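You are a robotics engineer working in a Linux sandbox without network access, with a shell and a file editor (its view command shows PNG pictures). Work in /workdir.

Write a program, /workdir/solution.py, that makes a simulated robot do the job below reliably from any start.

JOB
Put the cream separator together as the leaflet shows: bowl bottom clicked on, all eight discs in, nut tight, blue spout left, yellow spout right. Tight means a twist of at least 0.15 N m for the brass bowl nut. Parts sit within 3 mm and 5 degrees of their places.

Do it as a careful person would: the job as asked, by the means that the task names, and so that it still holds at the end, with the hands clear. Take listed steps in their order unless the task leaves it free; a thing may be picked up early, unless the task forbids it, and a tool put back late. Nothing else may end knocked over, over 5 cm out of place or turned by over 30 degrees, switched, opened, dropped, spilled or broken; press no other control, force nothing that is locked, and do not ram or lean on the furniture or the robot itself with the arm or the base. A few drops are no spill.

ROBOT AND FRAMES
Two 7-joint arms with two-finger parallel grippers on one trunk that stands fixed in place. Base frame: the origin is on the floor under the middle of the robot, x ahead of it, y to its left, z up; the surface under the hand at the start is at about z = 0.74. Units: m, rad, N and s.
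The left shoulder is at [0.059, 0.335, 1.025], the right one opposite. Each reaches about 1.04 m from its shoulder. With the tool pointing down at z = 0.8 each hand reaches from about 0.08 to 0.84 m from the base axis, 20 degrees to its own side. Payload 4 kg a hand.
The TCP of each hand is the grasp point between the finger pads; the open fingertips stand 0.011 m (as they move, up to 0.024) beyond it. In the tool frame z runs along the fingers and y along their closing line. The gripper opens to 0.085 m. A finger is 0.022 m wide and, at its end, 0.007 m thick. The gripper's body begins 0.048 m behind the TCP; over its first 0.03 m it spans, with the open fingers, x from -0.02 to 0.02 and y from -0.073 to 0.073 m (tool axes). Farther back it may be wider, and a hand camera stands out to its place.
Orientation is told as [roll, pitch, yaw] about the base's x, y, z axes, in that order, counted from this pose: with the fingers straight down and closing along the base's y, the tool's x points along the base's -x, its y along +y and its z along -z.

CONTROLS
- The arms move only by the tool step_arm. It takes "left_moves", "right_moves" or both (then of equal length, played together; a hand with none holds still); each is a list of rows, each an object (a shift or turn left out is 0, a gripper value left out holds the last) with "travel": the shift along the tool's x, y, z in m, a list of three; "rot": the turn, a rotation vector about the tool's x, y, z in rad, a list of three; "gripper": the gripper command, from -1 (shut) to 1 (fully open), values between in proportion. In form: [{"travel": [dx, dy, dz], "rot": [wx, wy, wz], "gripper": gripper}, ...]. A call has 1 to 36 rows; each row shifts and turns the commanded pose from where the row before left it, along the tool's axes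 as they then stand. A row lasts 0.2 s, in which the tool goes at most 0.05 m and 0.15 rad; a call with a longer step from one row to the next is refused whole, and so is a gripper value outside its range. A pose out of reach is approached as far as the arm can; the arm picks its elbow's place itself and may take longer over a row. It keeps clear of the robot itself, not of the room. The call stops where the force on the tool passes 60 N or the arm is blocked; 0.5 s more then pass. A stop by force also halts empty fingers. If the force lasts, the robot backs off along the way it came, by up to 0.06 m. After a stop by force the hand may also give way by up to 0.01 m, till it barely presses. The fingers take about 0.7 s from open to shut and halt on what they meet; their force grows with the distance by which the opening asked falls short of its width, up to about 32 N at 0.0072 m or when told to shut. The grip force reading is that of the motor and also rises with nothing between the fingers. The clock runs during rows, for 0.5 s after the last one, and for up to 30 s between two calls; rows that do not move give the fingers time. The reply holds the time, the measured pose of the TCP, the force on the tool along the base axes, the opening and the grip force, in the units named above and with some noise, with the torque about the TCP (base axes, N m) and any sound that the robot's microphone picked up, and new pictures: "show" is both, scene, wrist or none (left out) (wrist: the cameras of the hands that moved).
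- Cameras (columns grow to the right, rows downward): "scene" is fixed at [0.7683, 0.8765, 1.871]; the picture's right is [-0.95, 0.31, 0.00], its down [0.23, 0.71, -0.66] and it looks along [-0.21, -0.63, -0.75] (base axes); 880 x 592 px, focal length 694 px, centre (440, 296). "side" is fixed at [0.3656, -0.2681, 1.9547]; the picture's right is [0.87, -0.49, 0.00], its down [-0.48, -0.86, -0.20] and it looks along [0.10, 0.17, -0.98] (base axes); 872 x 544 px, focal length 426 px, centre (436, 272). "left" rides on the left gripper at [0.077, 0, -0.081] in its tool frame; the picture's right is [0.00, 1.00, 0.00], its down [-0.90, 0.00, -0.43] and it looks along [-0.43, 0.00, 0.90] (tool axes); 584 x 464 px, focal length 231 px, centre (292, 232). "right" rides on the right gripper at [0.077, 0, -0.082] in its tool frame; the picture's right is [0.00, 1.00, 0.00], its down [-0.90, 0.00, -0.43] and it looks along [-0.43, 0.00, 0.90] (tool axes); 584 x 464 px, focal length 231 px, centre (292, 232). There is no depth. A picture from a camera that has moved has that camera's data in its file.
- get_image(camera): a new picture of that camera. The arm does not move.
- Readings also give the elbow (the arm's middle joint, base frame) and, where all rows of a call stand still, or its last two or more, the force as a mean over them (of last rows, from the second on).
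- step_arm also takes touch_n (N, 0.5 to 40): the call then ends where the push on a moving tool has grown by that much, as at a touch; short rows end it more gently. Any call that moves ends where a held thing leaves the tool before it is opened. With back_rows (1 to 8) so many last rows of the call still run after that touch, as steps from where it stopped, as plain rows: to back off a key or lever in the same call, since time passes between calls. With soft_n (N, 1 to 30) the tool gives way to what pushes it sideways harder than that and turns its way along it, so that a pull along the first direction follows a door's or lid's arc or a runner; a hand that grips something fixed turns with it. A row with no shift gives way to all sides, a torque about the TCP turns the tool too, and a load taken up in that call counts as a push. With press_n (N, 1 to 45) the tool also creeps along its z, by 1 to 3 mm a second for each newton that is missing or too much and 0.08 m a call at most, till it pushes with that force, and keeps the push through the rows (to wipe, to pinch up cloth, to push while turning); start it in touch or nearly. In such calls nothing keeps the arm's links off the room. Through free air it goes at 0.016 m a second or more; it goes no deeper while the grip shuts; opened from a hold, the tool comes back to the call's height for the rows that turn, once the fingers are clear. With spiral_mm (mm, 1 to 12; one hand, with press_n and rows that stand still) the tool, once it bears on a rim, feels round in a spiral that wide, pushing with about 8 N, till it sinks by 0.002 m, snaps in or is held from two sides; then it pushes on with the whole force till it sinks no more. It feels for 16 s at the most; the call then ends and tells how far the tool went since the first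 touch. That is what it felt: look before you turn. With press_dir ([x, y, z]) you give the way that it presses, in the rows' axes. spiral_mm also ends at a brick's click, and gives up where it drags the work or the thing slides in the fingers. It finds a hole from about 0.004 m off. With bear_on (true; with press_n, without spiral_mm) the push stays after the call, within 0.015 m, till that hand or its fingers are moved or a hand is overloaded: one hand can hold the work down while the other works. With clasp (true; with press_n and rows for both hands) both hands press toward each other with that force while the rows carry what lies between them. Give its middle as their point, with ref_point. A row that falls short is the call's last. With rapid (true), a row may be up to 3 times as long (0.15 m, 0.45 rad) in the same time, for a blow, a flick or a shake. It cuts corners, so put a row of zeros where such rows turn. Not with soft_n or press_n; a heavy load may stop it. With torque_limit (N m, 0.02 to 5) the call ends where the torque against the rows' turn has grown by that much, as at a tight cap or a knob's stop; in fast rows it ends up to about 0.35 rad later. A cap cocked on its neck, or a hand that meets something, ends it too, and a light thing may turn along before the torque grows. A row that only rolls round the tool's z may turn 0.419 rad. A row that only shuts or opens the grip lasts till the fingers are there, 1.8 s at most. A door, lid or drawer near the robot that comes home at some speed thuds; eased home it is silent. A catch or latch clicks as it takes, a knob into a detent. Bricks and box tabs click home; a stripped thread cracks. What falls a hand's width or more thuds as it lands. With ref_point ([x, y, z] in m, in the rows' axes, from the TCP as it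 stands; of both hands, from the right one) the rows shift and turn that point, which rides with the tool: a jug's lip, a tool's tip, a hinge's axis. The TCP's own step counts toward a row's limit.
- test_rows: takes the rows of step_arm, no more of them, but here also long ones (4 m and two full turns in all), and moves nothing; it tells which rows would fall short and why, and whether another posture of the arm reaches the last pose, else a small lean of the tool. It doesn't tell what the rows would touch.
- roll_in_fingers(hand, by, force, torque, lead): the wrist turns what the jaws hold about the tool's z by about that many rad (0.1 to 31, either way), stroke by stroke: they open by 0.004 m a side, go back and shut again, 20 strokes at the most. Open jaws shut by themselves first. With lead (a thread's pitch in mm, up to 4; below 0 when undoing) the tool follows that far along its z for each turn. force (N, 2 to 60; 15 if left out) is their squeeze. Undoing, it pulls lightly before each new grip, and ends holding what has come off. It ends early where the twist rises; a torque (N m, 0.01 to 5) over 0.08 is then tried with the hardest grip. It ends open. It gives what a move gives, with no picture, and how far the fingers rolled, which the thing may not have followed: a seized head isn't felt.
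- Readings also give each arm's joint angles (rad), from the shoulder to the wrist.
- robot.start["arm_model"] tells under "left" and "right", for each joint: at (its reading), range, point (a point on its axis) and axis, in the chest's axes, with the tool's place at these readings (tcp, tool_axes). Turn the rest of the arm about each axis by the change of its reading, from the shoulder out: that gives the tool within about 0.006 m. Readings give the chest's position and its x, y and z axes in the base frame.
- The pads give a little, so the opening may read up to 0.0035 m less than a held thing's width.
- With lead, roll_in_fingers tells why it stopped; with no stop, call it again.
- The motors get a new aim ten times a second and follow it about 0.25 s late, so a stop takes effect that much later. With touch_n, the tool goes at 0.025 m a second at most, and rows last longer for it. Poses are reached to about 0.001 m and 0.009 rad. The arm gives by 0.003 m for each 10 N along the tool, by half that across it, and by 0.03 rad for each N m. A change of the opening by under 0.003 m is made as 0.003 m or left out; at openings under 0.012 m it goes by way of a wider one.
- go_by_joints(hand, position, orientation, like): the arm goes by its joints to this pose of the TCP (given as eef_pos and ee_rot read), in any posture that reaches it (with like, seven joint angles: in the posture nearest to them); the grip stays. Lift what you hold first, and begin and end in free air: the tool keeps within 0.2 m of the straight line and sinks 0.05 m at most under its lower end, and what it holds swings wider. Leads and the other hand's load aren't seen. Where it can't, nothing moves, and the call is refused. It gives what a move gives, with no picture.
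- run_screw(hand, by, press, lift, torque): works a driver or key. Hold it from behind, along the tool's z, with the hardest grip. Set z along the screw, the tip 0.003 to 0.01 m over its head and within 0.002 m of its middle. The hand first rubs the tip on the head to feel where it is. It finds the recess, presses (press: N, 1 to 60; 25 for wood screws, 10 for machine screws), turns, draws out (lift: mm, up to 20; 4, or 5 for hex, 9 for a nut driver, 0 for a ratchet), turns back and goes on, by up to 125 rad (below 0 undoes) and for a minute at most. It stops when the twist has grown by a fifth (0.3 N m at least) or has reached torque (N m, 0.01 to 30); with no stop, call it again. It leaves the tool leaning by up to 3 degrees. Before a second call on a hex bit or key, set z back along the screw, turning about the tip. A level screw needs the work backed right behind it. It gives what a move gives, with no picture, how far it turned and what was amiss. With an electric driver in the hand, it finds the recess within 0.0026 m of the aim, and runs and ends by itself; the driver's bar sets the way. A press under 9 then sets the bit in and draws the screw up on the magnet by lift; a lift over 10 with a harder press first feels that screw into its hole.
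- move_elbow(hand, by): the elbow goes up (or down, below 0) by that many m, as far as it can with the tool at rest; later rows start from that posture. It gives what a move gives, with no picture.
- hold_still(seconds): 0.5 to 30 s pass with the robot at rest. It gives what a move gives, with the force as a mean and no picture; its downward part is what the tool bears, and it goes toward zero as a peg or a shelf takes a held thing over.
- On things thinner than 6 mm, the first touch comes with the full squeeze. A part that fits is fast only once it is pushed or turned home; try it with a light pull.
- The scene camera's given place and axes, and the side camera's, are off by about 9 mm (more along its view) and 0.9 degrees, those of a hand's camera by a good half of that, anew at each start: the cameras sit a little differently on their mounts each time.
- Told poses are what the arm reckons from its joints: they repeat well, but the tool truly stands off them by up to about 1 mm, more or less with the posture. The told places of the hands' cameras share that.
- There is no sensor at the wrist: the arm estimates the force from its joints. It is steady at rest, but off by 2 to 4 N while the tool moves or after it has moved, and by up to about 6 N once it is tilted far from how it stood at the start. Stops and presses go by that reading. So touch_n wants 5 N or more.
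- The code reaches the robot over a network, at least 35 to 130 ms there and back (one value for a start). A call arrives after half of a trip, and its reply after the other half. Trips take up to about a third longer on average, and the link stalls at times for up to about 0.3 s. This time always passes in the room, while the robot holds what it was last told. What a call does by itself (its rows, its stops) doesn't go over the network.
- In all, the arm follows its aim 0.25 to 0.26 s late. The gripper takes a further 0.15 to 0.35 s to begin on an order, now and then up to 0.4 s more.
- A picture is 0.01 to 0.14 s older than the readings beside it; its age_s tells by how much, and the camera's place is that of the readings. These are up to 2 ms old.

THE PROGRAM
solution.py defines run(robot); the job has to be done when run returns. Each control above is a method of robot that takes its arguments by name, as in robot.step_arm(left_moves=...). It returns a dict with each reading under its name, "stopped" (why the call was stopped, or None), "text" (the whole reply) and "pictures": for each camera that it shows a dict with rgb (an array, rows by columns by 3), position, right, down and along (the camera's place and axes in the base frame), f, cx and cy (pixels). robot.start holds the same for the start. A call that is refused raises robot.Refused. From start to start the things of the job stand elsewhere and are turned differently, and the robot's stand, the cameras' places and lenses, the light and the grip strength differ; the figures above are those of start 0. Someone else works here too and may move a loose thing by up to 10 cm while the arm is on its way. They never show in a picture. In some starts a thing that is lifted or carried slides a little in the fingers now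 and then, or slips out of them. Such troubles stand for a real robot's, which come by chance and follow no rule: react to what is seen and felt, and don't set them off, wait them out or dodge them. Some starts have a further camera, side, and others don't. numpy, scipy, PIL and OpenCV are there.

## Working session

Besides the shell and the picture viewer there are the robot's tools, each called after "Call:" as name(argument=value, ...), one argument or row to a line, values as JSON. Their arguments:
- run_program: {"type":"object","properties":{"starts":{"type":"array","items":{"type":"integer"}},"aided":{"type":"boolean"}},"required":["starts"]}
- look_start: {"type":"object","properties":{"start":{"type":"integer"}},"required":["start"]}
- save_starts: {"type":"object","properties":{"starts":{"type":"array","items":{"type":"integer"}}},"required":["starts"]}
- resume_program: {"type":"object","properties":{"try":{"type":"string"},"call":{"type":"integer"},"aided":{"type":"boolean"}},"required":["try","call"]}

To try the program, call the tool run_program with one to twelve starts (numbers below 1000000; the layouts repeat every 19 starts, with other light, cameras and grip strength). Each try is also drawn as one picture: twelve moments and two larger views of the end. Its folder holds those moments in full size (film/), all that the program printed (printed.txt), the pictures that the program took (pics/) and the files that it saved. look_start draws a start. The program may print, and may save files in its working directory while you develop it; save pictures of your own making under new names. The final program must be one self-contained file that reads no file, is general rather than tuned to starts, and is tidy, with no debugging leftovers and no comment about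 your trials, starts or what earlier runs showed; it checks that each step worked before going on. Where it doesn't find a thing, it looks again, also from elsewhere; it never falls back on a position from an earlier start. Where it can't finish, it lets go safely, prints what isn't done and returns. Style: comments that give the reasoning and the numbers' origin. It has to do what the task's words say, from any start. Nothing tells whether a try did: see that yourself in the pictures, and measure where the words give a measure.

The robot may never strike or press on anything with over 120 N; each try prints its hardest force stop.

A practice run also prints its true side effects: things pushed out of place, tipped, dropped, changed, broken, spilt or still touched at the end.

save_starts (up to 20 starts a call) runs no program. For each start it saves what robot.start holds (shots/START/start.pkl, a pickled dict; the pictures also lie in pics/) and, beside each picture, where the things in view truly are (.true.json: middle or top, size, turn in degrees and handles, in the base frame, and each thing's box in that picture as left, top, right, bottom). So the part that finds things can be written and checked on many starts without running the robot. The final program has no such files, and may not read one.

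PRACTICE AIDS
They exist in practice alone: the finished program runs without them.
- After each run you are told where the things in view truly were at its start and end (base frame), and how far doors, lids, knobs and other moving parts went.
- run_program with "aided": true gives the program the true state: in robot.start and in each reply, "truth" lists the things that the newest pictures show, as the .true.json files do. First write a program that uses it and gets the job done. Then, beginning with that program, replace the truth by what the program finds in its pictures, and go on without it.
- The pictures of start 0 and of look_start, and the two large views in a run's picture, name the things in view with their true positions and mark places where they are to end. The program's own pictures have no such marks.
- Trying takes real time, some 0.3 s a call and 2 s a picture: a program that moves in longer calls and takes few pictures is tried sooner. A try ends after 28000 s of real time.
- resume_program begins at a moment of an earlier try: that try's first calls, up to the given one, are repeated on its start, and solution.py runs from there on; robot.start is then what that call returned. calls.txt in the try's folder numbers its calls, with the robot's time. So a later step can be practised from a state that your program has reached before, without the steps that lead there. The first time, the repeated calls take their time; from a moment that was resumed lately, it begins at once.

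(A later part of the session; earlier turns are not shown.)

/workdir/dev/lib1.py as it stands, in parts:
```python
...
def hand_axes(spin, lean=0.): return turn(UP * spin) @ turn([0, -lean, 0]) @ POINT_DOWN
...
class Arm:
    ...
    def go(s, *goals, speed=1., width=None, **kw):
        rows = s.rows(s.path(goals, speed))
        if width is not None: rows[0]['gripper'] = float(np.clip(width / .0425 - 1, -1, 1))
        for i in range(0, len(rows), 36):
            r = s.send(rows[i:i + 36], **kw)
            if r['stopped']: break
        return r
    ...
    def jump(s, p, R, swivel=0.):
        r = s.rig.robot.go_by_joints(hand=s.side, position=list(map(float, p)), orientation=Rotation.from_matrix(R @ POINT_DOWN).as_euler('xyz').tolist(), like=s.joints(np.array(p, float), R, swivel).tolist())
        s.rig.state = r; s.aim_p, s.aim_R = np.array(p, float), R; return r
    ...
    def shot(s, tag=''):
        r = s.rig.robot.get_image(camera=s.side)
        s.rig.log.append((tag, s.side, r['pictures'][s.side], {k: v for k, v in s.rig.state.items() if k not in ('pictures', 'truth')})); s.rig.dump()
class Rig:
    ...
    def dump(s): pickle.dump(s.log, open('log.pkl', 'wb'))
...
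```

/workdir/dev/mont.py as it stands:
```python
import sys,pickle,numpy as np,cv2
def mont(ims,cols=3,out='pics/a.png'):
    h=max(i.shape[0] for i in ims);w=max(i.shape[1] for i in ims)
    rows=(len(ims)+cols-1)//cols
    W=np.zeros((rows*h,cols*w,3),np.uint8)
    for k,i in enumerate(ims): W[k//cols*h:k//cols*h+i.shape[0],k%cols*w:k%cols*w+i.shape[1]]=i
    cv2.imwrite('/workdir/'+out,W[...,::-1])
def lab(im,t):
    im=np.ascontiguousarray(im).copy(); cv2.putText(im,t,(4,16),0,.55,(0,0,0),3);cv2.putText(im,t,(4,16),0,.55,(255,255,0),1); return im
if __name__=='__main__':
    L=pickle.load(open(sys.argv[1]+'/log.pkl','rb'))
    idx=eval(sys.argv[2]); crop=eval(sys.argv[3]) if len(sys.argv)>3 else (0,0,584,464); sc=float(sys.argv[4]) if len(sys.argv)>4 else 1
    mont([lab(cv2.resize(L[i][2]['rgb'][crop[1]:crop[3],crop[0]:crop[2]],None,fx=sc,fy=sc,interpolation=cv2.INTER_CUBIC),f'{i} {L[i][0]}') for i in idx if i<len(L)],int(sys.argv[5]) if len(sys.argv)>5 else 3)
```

View /workdir/pics/b.png

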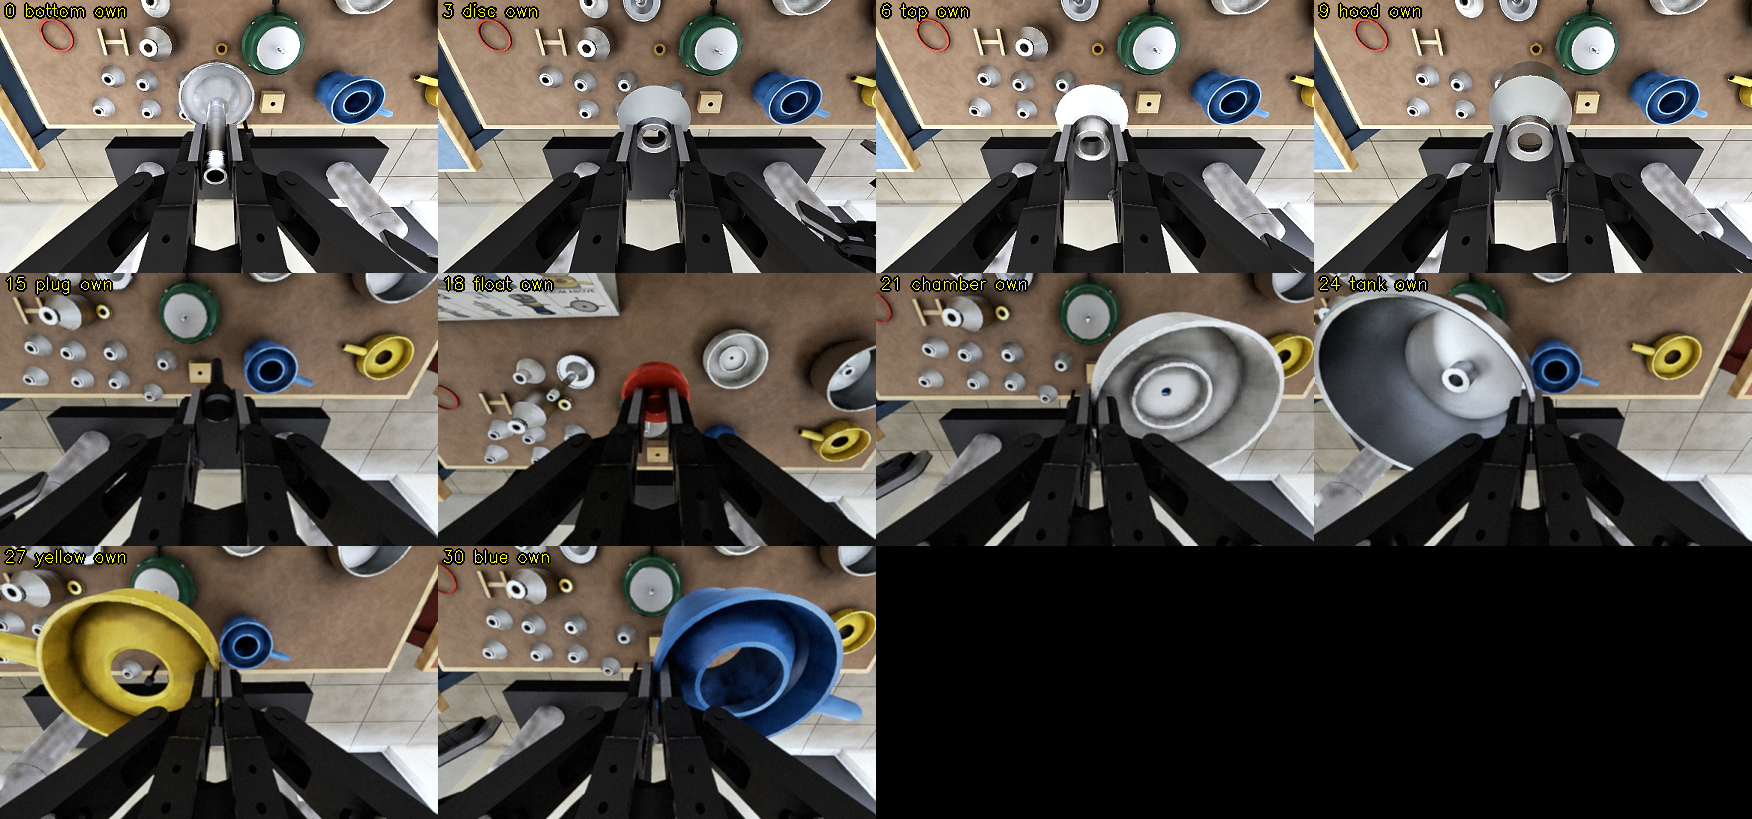

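View /workdir/pics/a.png

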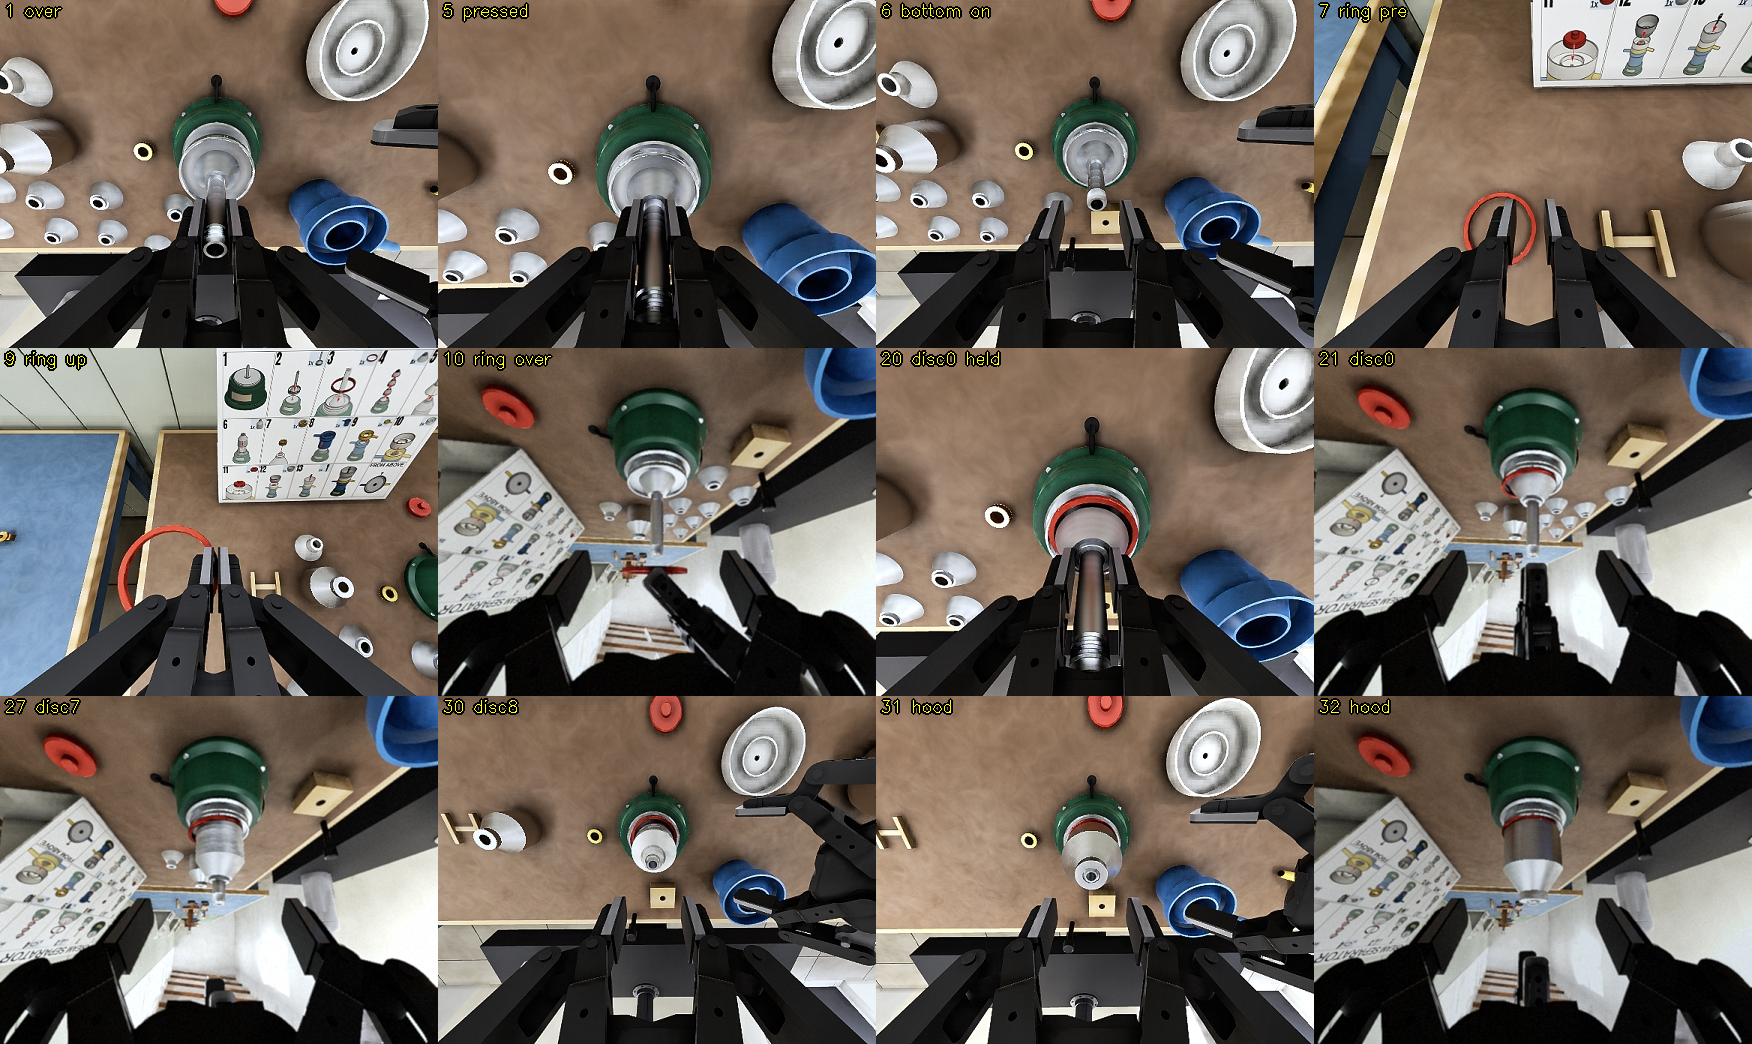

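```bash
cd /workdir; cat dev/lib1.py > solution.py; cat >> solution.py <<'E'

def run(robot):
    g=Rig(robot); D=np.radians
    pickle.dump(robot.start.get('truth'),open('truth.pkl','wb'))
    def pose(a,x,y,z,spin,lean):
        s=1 if a.side=='left' else -1
        return np.array([x,y*s,z]),hand_axes(D(180+s*spin),D(lean))
    for a in (g.left,g.right):
        a.jump(*pose(a,.33,.52,1.10,30,0))
    r=robot.get_image(camera='scene'); g.log.append(('scene','scene',r['pictures']['scene'],{}))
    for a in (g.left,g.right):
        for v in [(.33,.42,1.03,0,-10),(.55,.44,1.05,15,-25),(.56,.18,1.05,-15,-25),(.50,-.02,1.05,-30,-20),(.33,.12,1.03,-10,-10),
                  (.40,.20,.91,-150,-5),(.40,.20,.91,-65,-10),(.40,.20,.91,25,-10),(.40,.20,.91,115,-5)]:
            a.go(pose(a,*v)); a.shot('s')
            if np.linalg.norm(a.p-pose(a,*v)[0])>.003: print('short',a.side,v)
        a.go(pose(a,.40,.20,1.05,30,0),pose(a,.33,.52,1.10,30,0))
    print(g.state['t'])
E
```

```text
(no output)
```

Call:
run_program(
  starts=[19,20,21,22,23,24,25,26,27,28],
  aided=true,
)

```text
start 19: the program ran to its end; ended at 78 s after 41 calls; force stops 0; side effects: none; picture: runs/008_start19/film.png
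truly, at the start (base frame, m): red rubber ring middle [0.745, 0.288, 0.742], turned -81.0 degrees; separator disc middle [0.444, -0.046, 0.753], turned 99.0 degrees; separator disc middle [0.454, 0.143, 0.753], turned -173.0 degrees; separator disc middle [0.426, 0.234, 0.753], turned -94.0 degrees; separator disc middle [0.494, 0.368, 0.753], turned 121.0 degrees; separator disc middle [0.542, -0.039, 0.753], turned -163.0 degrees; separator disc middle [0.54, 0.102, 0.753], turned -94.0 degrees; separator disc middle [0.523, 0.232, 0.753], turned -7.0 degrees; separator disc middle [0.619, 0.344, 0.753], turned -34.0 degrees; white top disc middle [0.772, 0.171, 0.758], turned -125.0 degrees; separator bowl hood middle [0.648, 0.144, 0.784], turned -91.0 degrees; blue skim spout middle [0.467, -0.339, 0.786], turned -112.0 degrees; yellow cream spout middle [0.504, -0.588, 0.756], turned -107.0 degrees; white float chamber middle [0.806, -0.314, 0.76], turned -18.0 degrees; red float middle [0.76, -0.12, 0.75], turned -51.0 degrees; steel milk tank middle [0.676, -0.552, 0.773], turned 87.0 degrees
truly, at the end (base frame, m): red rubber ring middle [0.745, 0.288, 0.742], turned -81.0 degrees; separator disc middle [0.444, -0.046, 0.753], turned 99.0 degrees; separator disc middle [0.454, 0.143, 0.753], turned -173.0 degrees; separator disc middle [0.426, 0.234, 0.753], turned -94.0 degrees; separator disc middle [0.494, 0.368, 0.753], turned 121.0 degrees; separator disc middle [0.542, -0.039, 0.753], turned -163.0 degrees; separator disc middle [0.54, 0.102, 0.753], turned -94.0 degrees; separator disc middle [0.523, 0.232, 0.753], turned -7.0 degrees; separator disc middle [0.619, 0.344, 0.753], turned -34.0 degrees; white top disc middle [0.772, 0.171,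 0.758], turned -125.0 degrees; separator bowl hood middle [0.648, 0.144, 0.784], turned -91.0 degrees; blue skim spout middle [0.467, -0.339, 0.786], turned -112.0 degrees; yellow cream spout middle [0.504, -0.588, 0.756], turned -107.0 degrees; white float chamber middle [0.806, -0.314, 0.76], turned -18.0 degrees; red float middle [0.76, -0.12, 0.75], turned -51.0 degrees; steel milk tank middle [0.676, -0.552, 0.773], turned 87.0 degrees
78.4

start 20: the program ran to its end; ended at 76 s after 41 calls; force stops 0; side effects: none; picture: runs/008_start20/film.png
truly, at the start (base frame, m): red rubber ring middle [0.52, 0.374, 0.742], turned 166.0 degrees; separator disc middle [0.39, -0.07, 0.753], turned -86.0 degrees; separator disc middle [0.417, 0.018, 0.753], turned -77.0 degrees; separator disc middle [0.391, 0.144, 0.753], turned -2.0 degrees; separator disc middle [0.398, 0.256, 0.753], turned -158.0 degrees; separator disc middle [0.51, -0.015, 0.753], turned -92.0 degrees; separator disc middle [0.514, 0.096, 0.753], turned -93.0 degrees; separator disc middle [0.505, 0.181, 0.753], turned -90.0 degrees; separator disc middle [0.503, 0.263, 0.753], turned -90.0 degrees; white top disc middle [0.633, 0.123, 0.758], turned -89.0 degrees; separator bowl hood middle [0.704, 0.245, 0.784], turned 95.0 degrees; blue skim spout middle [0.439, -0.368, 0.786], turned -86.0 degrees; yellow cream spout middle [0.454, -0.577, 0.756], turned -48.0 degrees; white float chamber middle [0.731, -0.245, 0.76], turned -73.0 degrees; red float middle [0.578, -0.32, 0.75], turned -68.0 degrees; steel milk tank middle [0.703, -0.47, 0.773], turned -145.0 degrees
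truly, at the end (base frame, m): red rubber ring middle [0.52, 0.374, 0.742], turned 166.0 degrees; separator disc middle [0.39, -0.07, 0.753], turned -86.0 degrees; separator disc middle [0.417, 0.018, 0.753], turned -77.0 degrees; separator disc middle [0.391, 0.144, 0.753], turned -2.0 degrees; separator disc middle [0.398, 0.256, 0.753], turned -158.0 degrees; separator disc middle [0.51, -0.015, 0.753], turned -92.0 degrees; separator disc middle [0.514, 0.096, 0.753], turned -93.0 degrees; separator disc middle [0.505, 0.181, 0.753], turned -90.0 degrees; separator disc middle [0.503, 0.263, 0.753], turned -90.0 degrees; white top disc middle [0.633, 0.123, 0.758], turned -89.0 degrees; separator bowl hood middle [0.704, 0.245, 0.784], turned 95.0 degrees; blue skim spout middle [0.439, -0.368, 0.786], turned -86.0 degrees; yellow cream spout middle [0.454, -0.577, 0.756], turned -48.0 degrees; white float chamber middle [0.731, -0.245, 0.76], turned -73.0 degrees; red float middle [0.578, -0.32, 0.75], turned -68.0 degrees; steel milk tank middle [0.703, -0.47, 0.773], turned -145.0 degrees
75.5

start 21: the program ran to its end; ended at 76 s after 41 calls; force stops 0; side effects: none; picture: runs/008_start21/film.png
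truly, at the start (base frame, m): red rubber ring middle [0.779, 0.324, 0.742], turned 161.0 degrees; separator disc middle [0.456, 0.047, 0.753], turned -137.0 degrees; separator disc middle [0.463, 0.138, 0.753], turned -90.0 degrees; separator disc middle [0.472, 0.216, 0.753], turned -96.0 degrees; separator disc middle [0.448, 0.357, 0.753], turned -112.0 degrees; separator disc middle [0.585, 0.057, 0.753], turned -91.0 degrees; separator disc middle [0.553, 0.152, 0.753], turned -91.0 degrees; separator disc middle [0.555, 0.231, 0.753], turned -90.0 degrees; separator disc middle [0.547, 0.341, 0.753], turned -97.0 degrees; white top disc middle [0.739, 0.11, 0.758], turned 173.0 degrees; separator bowl hood middle [0.64, 0.201, 0.784], turned -89.0 degrees; blue skim spout middle [0.482, -0.262, 0.786], turned -82.0 degrees; yellow cream spout middle [0.524, -0.555, 0.756], turned -137.0 degrees; white float chamber middle [0.854, -0.166, 0.76], turned 19.0 degrees; red float middle [0.684, -0.194, 0.75], turned 99.0 degrees; steel milk tank middle [0.759, -0.427, 0.773], turned 155.0 degrees
truly, at the end (base frame, m): red rubber ring middle [0.779, 0.324, 0.742], turned 161.0 degrees; separator disc middle [0.456, 0.047, 0.753], turned -137.0 degrees; separator disc middle [0.463, 0.138, 0.753], turned -90.0 degrees; separator disc middle [0.472, 0.216, 0.753], turned -96.0 degrees; separator disc middle [0.448, 0.357, 0.753], turned -112.0 degrees; separator disc middle [0.585, 0.057, 0.753], turned -91.0 degrees; separator disc middle [0.553, 0.152, 0.753], turned -91.0 degrees; separator disc middle [0.555, 0.231, 0.753], turned -90.0 degrees; separator disc middle [0.547, 0.341, 0.753], turned -97.0 degrees; white top disc middle [0.739, 0.11, 0.758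], turned 173.0 degrees; separator bowl hood middle [0.64, 0.201, 0.784], turned -89.0 degrees; blue skim spout middle [0.482, -0.262, 0.786], turned -82.0 degrees; yellow cream spout middle [0.524, -0.555, 0.756], turned -137.0 degrees; white float chamber middle [0.854, -0.166, 0.76], turned 19.0 degrees; red float middle [0.684, -0.194, 0.75], turned 99.0 degrees; steel milk tank middle [0.759, -0.427, 0.773], turned 155.0 degrees
76.2

start 22: the program ran to its end; ended at 75 s after 41 calls; force stops 0; side effects: none; picture: runs/008_start22/film.png
truly, at the start (base frame, m): red rubber ring middle [0.681, 0.457, 0.748], turned -86.0 degrees; separator disc middle [0.454, 0.115, 0.753], turned -58.0 degrees; separator disc middle [0.454, 0.216, 0.753], turned 122.0 degrees; separator disc middle [0.446, 0.348, 0.753], turned -88.0 degrees; separator disc middle [0.441, 0.444, 0.753], turned -133.0 degrees; separator disc middle [0.566, 0.141, 0.753], turned -130.0 degrees; separator disc middle [0.562, 0.24, 0.753], turned -80.0 degrees; separator disc middle [0.565, 0.34, 0.753], turned -79.0 degrees; separator disc middle [0.553, 0.473, 0.753], turned -51.0 degrees; white top disc middle [0.773, 0.256, 0.758], turned -5.0 degrees; separator bowl hood middle [0.672, 0.273, 0.784], turned -66.0 degrees; blue skim spout middle [0.488, -0.188, 0.786], turned -80.0 degrees; yellow cream spout middle [0.567, -0.351, 0.756], turned 22.0 degrees; white float chamber middle [0.729, -0.17, 0.76], turned -171.0 degrees; red float middle [0.78, -0.006, 0.75], turned -122.0 degrees; steel milk tank middle [0.876, -0.356, 0.773], turned 166.0 degrees
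truly, at the end (base frame, m): red rubber ring middle [0.681, 0.457, 0.748], turned -86.0 degrees; separator disc middle [0.454, 0.115, 0.753], turned -58.0 degrees; separator disc middle [0.454, 0.216, 0.753], turned 122.0 degrees; separator disc middle [0.446, 0.348, 0.753], turned -88.0 degrees; separator disc middle [0.441, 0.444, 0.753], turned -133.0 degrees; separator disc middle [0.566, 0.141, 0.753], turned -130.0 degrees; separator disc middle [0.562, 0.24, 0.753], turned -80.0 degrees; separator disc middle [0.565, 0.34, 0.753], turned -79.0 degrees; separator disc middle [0.553, 0.473, 0.753], turned -51.0 degrees; white top disc middle [0.773, 0.256, 0.758], turned -5.0 degrees; separator bowl hood middle [0.672, 0.273, 0.784], turned -66.0 degrees; blue skim spout middle [0.488, -0.188, 0.786], turned -80.0 degrees; yellow cream spout middle [0.567, -0.351, 0.756], turned 22.0 degrees; white float chamber middle [0.729, -0.17, 0.76], turned -171.0 degrees; red float middle [0.78, -0.006, 0.75], turned -122.0 degrees; steel milk tank middle [0.876, -0.356, 0.773], turned 166.0 degrees
74.7

start 23: the program ran to its end; ended at 78 s after 41 calls; force stops 0; side effects: none; picture: runs/008_start23/film.png
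truly, at the start (base frame, m): red rubber ring middle [0.628, 0.366, 0.742], turned -131.0 degrees; separator disc middle [0.364, 0.092, 0.753], turned 4.0 degrees; separator disc middle [0.369, 0.202, 0.753], turned -92.0 degrees; separator disc middle [0.344, 0.291, 0.753], turned -93.0 degrees; separator disc middle [0.342, 0.398, 0.753], turned -89.0 degrees; separator disc middle [0.467, 0.081, 0.753], turned -138.0 degrees; separator disc middle [0.463, 0.189, 0.753], turned -95.0 degrees; separator disc middle [0.463, 0.294, 0.753], turned -95.0 degrees; separator disc middle [0.486, 0.431, 0.753], turned -88.0 degrees; white top disc middle [0.671, 0.202, 0.758], turned 163.0 degrees; separator bowl hood middle [0.561, 0.203, 0.784], turned 97.0 degrees; blue skim spout middle [0.415, -0.191, 0.786], turned -2.0 degrees; yellow cream spout middle [0.434, -0.477, 0.756], turned -158.0 degrees; white float chamber middle [0.729, -0.186, 0.76], turned -85.0 degrees; red float middle [0.592, -0.182, 0.75], turned -80.0 degrees; steel milk tank middle [0.623, -0.409, 0.773], turned 90.0 degrees
truly, at the end (base frame, m): red rubber ring middle [0.628, 0.366, 0.742], turned -131.0 degrees; separator disc middle [0.364, 0.092, 0.753], turned 4.0 degrees; separator disc middle [0.369, 0.202, 0.753], turned -92.0 degrees; separator disc middle [0.344, 0.291, 0.753], turned -93.0 degrees; separator disc middle [0.342, 0.398, 0.753], turned -89.0 degrees; separator disc middle [0.467, 0.081, 0.753], turned -138.0 degrees; separator disc middle [0.463, 0.189, 0.753], turned -95.0 degrees; separator disc middle [0.463, 0.294, 0.753], turned -95.0 degrees; separator disc middle [0.486, 0.431, 0.753], turned -88.0 degrees; white top disc middle [0.671, 0.202, 0.758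], turned 163.0 degrees; separator bowl hood middle [0.561, 0.203, 0.784], turned 97.0 degrees; blue skim spout middle [0.415, -0.191, 0.786], turned -2.0 degrees; yellow cream spout middle [0.434, -0.477, 0.756], turned -158.0 degrees; white float chamber middle [0.729, -0.186, 0.76], turned -85.0 degrees; red float middle [0.592, -0.182, 0.75], turned -80.0 degrees; steel milk tank middle [0.623, -0.409, 0.773], turned 90.0 degrees
78.4

start 24: the program ran to its end; ended at 76 s after 41 calls; force stops 0; side effects: none; picture: runs/008_start24/film.png
truly, at the start (base frame, m): red rubber ring middle [0.695, 0.303, 0.742], turned 74.0 degrees; separator disc middle [0.374, 0.039, 0.753], turned -92.0 degrees; separator disc middle [0.388, 0.128, 0.753], turned -85.0 degrees; separator disc middle [0.401, 0.242, 0.753], turned -92.0 degrees; separator disc middle [0.447, 0.421, 0.753], turned -126.0 degrees; separator disc middle [0.519, 0.054, 0.753], turned -14.0 degrees; separator disc middle [0.487, 0.149, 0.753], turned -89.0 degrees; separator disc middle [0.505, 0.231, 0.753], turned -90.0 degrees; separator disc middle [0.49, 0.319, 0.753], turned -59.0 degrees; white top disc middle [0.71, 0.122, 0.758], turned -41.0 degrees; separator bowl hood middle [0.593, 0.185, 0.784], turned -90.0 degrees; blue skim spout middle [0.427, -0.235, 0.786], turned -96.0 degrees; yellow cream spout middle [0.504, -0.533, 0.756], turned 95.0 degrees; white float chamber middle [0.811, -0.192, 0.76], turned -139.0 degrees; red float middle [0.631, -0.231, 0.75], turned -137.0 degrees; steel milk tank middle [0.694, -0.466, 0.773], turned 38.0 degrees
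truly, at the end (base frame, m): red rubber ring middle [0.695, 0.303, 0.742], turned 74.0 degrees; separator disc middle [0.374, 0.039, 0.753], turned -92.0 degrees; separator disc middle [0.388, 0.128, 0.753], turned -85.0 degrees; separator disc middle [0.401, 0.242, 0.753], turned -92.0 degrees; separator disc middle [0.447, 0.421, 0.753], turned -126.0 degrees; separator disc middle [0.519, 0.054, 0.753], turned -14.0 degrees; separator disc middle [0.487, 0.149, 0.753], turned -89.0 degrees; separator disc middle [0.505, 0.231, 0.753], turned -90.0 degrees; separator disc middle [0.49, 0.319, 0.753], turned -59.0 degrees; white top disc middle [0.71, 0.122, 0.758], turned -41.0 degrees; separator bowl hood middle [0.593, 0.185, 0.784], turned -90.0 degrees; blue skim spout middle [0.427, -0.235, 0.786], turned -96.0 degrees; yellow cream spout middle [0.504, -0.533, 0.756], turned 95.0 degrees; white float chamber middle [0.811, -0.192, 0.76], turned -139.0 degrees; red float middle [0.631, -0.231, 0.75], turned -137.0 degrees; steel milk tank middle [0.694, -0.466, 0.773], turned 38.0 degrees
75.9

start 25: the program ran to its end; ended at 77 s after 41 calls; force stops 0; side effects: none; picture: runs/008_start25/film.png
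truly, at the start (base frame, m): red rubber ring middle [0.507, 0.478, 0.742], turned -77.0 degrees; separator disc middle [0.259, 0.1, 0.753], turned 23.0 degrees; separator disc middle [0.302, 0.19, 0.753], turned -87.0 degrees; separator disc middle [0.307, 0.293, 0.753], turned -96.0 degrees; separator disc middle [0.314, 0.424, 0.753], turned 82.0 degrees; separator disc middle [0.361, 0.046, 0.753], turned -90.0 degrees; separator disc middle [0.389, 0.178, 0.753], turned -113.0 degrees; separator disc middle [0.39, 0.289, 0.753], turned -90.0 degrees; separator disc middle [0.405, 0.374, 0.753], turned -90.0 degrees; white top disc middle [0.578, 0.236, 0.758], turned -86.0 degrees; separator bowl hood middle [0.493, 0.235, 0.784], turned -90.0 degrees; blue skim spout middle [0.364, -0.244, 0.786], turned 70.0 degrees; yellow cream spout middle [0.388, -0.501, 0.756], turned 76.0 degrees; white float chamber middle [0.613, -0.207, 0.76], turned 116.0 degrees; red float middle [0.674, -0.051, 0.75], turned 120.0 degrees; steel milk tank middle [0.587, -0.447, 0.773], turned 57.0 degrees
truly, at the end (base frame, m): red rubber ring middle [0.507, 0.478, 0.742], turned -77.0 degrees; separator disc middle [0.259, 0.1, 0.753], turned 23.0 degrees; separator disc middle [0.302, 0.19, 0.753], turned -87.0 degrees; separator disc middle [0.307, 0.293, 0.753], turned -96.0 degrees; separator disc middle [0.314, 0.424, 0.753], turned 82.0 degrees; separator disc middle [0.361, 0.046, 0.753], turned -90.0 degrees; separator disc middle [0.389, 0.178, 0.753], turned -113.0 degrees; separator disc middle [0.39, 0.289, 0.753], turned -90.0 degrees; separator disc middle [0.405, 0.374, 0.753], turned -90.0 degrees; white top disc middle [0.578, 0.236, 0.758], turned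 -86.0 degrees; separator bowl hood middle [0.493, 0.235, 0.784], turned -90.0 degrees; blue skim spout middle [0.364, -0.244, 0.786], turned 70.0 degrees; yellow cream spout middle [0.388, -0.501, 0.756], turned 76.0 degrees; white float chamber middle [0.613, -0.207, 0.76], turned 116.0 degrees; red float middle [0.674, -0.051, 0.75], turned 120.0 degrees; steel milk tank middle [0.587, -0.447, 0.773], turned 57.0 degrees
77.1

start 26: the program ran to its end; ended at 75 s after 41 calls; force stops 0; side effects: none; picture: runs/008_start26/film.png
truly, at the start (base frame, m): red rubber ring middle [0.617, 0.407, 0.742], turned -137.0 degrees; separator disc middle [0.363, 0.085, 0.753], turned 93.0 degrees; separator disc middle [0.367, 0.181, 0.753], turned -97.0 degrees; separator disc middle [0.362, 0.293, 0.753], turned -98.0 degrees; separator disc middle [0.353, 0.391, 0.753], turned 19.0 degrees; separator disc middle [0.45, 0.086, 0.753], turned -89.0 degrees; separator disc middle [0.46, 0.191, 0.753], turned -87.0 degrees; separator disc middle [0.455, 0.291, 0.753], turned -92.0 degrees; separator disc middle [0.445, 0.426, 0.753], turned -80.0 degrees; white top disc middle [0.677, 0.249, 0.758], turned 86.0 degrees; separator bowl hood middle [0.555, 0.241, 0.784], turned -95.0 degrees; blue skim spout middle [0.394, -0.2, 0.786], turned 107.0 degrees; yellow cream spout middle [0.425, -0.444, 0.756], turned 22.0 degrees; white float chamber middle [0.768, -0.032, 0.76], turned 126.0 degrees; red float middle [0.545, -0.152, 0.75], turned -67.0 degrees; steel milk tank middle [0.661, -0.312, 0.773], turned 10.0 degrees
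truly, at the end (base frame, m): red rubber ring middle [0.617, 0.407, 0.742], turned -137.0 degrees; separator disc middle [0.363, 0.085, 0.753], turned 93.0 degrees; separator disc middle [0.367, 0.181, 0.753], turned -97.0 degrees; separator disc middle [0.362, 0.293, 0.753], turned -98.0 degrees; separator disc middle [0.353, 0.391, 0.753], turned 19.0 degrees; separator disc middle [0.45, 0.086, 0.753], turned -89.0 degrees; separator disc middle [0.46, 0.191, 0.753], turned -87.0 degrees; separator disc middle [0.455, 0.291, 0.753], turned -92.0 degrees; separator disc middle [0.445, 0.426, 0.753], turned -80.0 degrees; white top disc middle [0.677, 0.249, 0.758], turned 86.0 degrees; separator bowl hood middle [0.555, 0.241, 0.784], turned -95.0 degrees; blue skim spout middle [0.394, -0.2, 0.786], turned 107.0 degrees; yellow cream spout middle [0.425, -0.444, 0.756], turned 22.0 degrees; white float chamber middle [0.768, -0.032, 0.76], turned 126.0 degrees; red float middle [0.545, -0.152, 0.75], turned -67.0 degrees; steel milk tank middle [0.661, -0.312, 0.773], turned 10.0 degrees
75.1

start 27: the program ran to its end; ended at 77 s after 41 calls; force stops 0; side effects: none; picture: runs/008_start27/film.png
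truly, at the start (base frame, m): red rubber ring middle [0.546, 0.29, 0.745], turned 3.0 degrees; separator disc middle [0.364, 0.038, 0.753], turned -114.0 degrees; separator disc middle [0.367, 0.144, 0.753], turned -88.0 degrees; separator disc middle [0.373, 0.23, 0.753], turned -90.0 degrees; separator disc middle [0.372, 0.316, 0.753], turned -96.0 degrees; separator disc middle [0.463, 0.039, 0.753], turned -84.0 degrees; separator disc middle [0.456, 0.144, 0.753], turned -89.0 degrees; separator disc middle [0.456, 0.272, 0.753], turned -95.0 degrees; separator disc middle [0.523, 0.464, 0.753], turned 33.0 degrees; white top disc middle [0.604, 0.174, 0.758], turned -79.0 degrees; separator bowl hood middle [0.655, 0.334, 0.784], turned -149.0 degrees; blue skim spout middle [0.394, -0.282, 0.786], turned -79.0 degrees; yellow cream spout middle [0.405, -0.498, 0.756], turned -125.0 degrees; white float chamber middle [0.654, -0.18, 0.76], turned 92.0 degrees; red float middle [0.539, -0.313, 0.75], turned -168.0 degrees; steel milk tank middle [0.642, -0.461, 0.773], turned -117.0 degrees
truly, at the end (base frame, m): red rubber ring middle [0.546, 0.29, 0.745], turned 3.0 degrees; separator disc middle [0.364, 0.038, 0.753], turned -114.0 degrees; separator disc middle [0.367, 0.144, 0.753], turned -88.0 degrees; separator disc middle [0.373, 0.23, 0.753], turned -90.0 degrees; separator disc middle [0.372, 0.316, 0.753], turned -96.0 degrees; separator disc middle [0.463, 0.039, 0.753], turned -84.0 degrees; separator disc middle [0.456, 0.144, 0.753], turned -89.0 degrees; separator disc middle [0.456, 0.272, 0.753], turned -95.0 degrees; separator disc middle [0.523, 0.464, 0.753], turned 33.0 degrees; white top disc middle [0.604, 0.174, 0.758],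 turned -79.0 degrees; separator bowl hood middle [0.655, 0.334, 0.784], turned -149.0 degrees; blue skim spout middle [0.394, -0.282, 0.786], turned -79.0 degrees; yellow cream spout middle [0.405, -0.498, 0.756], turned -125.0 degrees; white float chamber middle [0.654, -0.18, 0.76], turned 92.0 degrees; red float middle [0.539, -0.313, 0.75], turned -168.0 degrees; steel milk tank middle [0.642, -0.461, 0.773], turned -117.0 degrees
76.5

start 28: the program ran to its end; ended at 75 s after 41 calls; force stops 0; side effects: none; picture: runs/008_start28/film.png
truly, at the start (base frame, m): red rubber ring middle [0.692, 0.381, 0.742], turned 15.0 degrees; separator disc middle [0.474, 0.017, 0.753], turned 17.0 degrees; separator disc middle [0.409, 0.114, 0.753], turned -52.0 degrees; separator disc middle [0.401, 0.228, 0.753], turned -108.0 degrees; separator disc middle [0.413, 0.324, 0.753], turned -90.0 degrees; separator disc middle [0.599, 0.097, 0.753], turned -108.0 degrees; separator disc middle [0.501, 0.128, 0.753], turned -94.0 degrees; separator disc middle [0.494, 0.225, 0.753], turned -90.0 degrees; separator disc middle [0.496, 0.31, 0.753], turned -91.0 degrees; white top disc middle [0.717, 0.198, 0.758], turned -34.0 degrees; separator bowl hood middle [0.444, 0.417, 0.784], turned 18.0 degrees; blue skim spout middle [0.456, -0.255, 0.786], turned -84.0 degrees; yellow cream spout middle [0.488, -0.46, 0.756], turned 36.0 degrees; white float chamber middle [0.635, -0.265, 0.76], turned 7.0 degrees; red float middle [0.697, -0.15, 0.75], turned -14.0 degrees; steel milk tank middle [0.699, -0.538, 0.773], turned -167.0 degrees
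truly, at the end (base frame, m): red rubber ring middle [0.692, 0.381, 0.742], turned 15.0 degrees; separator disc middle [0.474, 0.017, 0.753], turned 17.0 degrees; separator disc middle [0.409, 0.114, 0.753], turned -52.0 degrees; separator disc middle [0.401, 0.228, 0.753], turned -108.0 degrees; separator disc middle [0.413, 0.324, 0.753], turned -90.0 degrees; separator disc middle [0.599, 0.097, 0.753], turned -108.0 degrees; separator disc middle [0.501, 0.128, 0.753], turned -94.0 degrees; separator disc middle [0.494, 0.225, 0.753], turned -90.0 degrees; separator disc middle [0.496, 0.31, 0.753], turned -91.0 degrees; white top disc middle [0.717, 0.198, 0.758], turned -34.0 degrees; separator bowl hood middle [0.444, 0.417, 0.784], turned 18.0 degrees; blue skim spout middle [0.456, -0.255, 0.786], turned -84.0 degrees; yellow cream spout middle [0.488, -0.46, 0.756], turned 36.0 degrees; white float chamber middle [0.635, -0.265, 0.76], turned 7.0 degrees; red float middle [0.697, -0.15, 0.75], turned -14.0 degrees; steel milk tank middle [0.699, -0.538, 0.773], turned -167.0 degrees
74.9
```

```bash
cd /workdir; python3 dev/mont.py runs/008_start22 "[1,2,3,4,5,7,10,11,12,13,14,16]" "(0,0,584,464)" 0.8 4
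```

```text
(no output)
```

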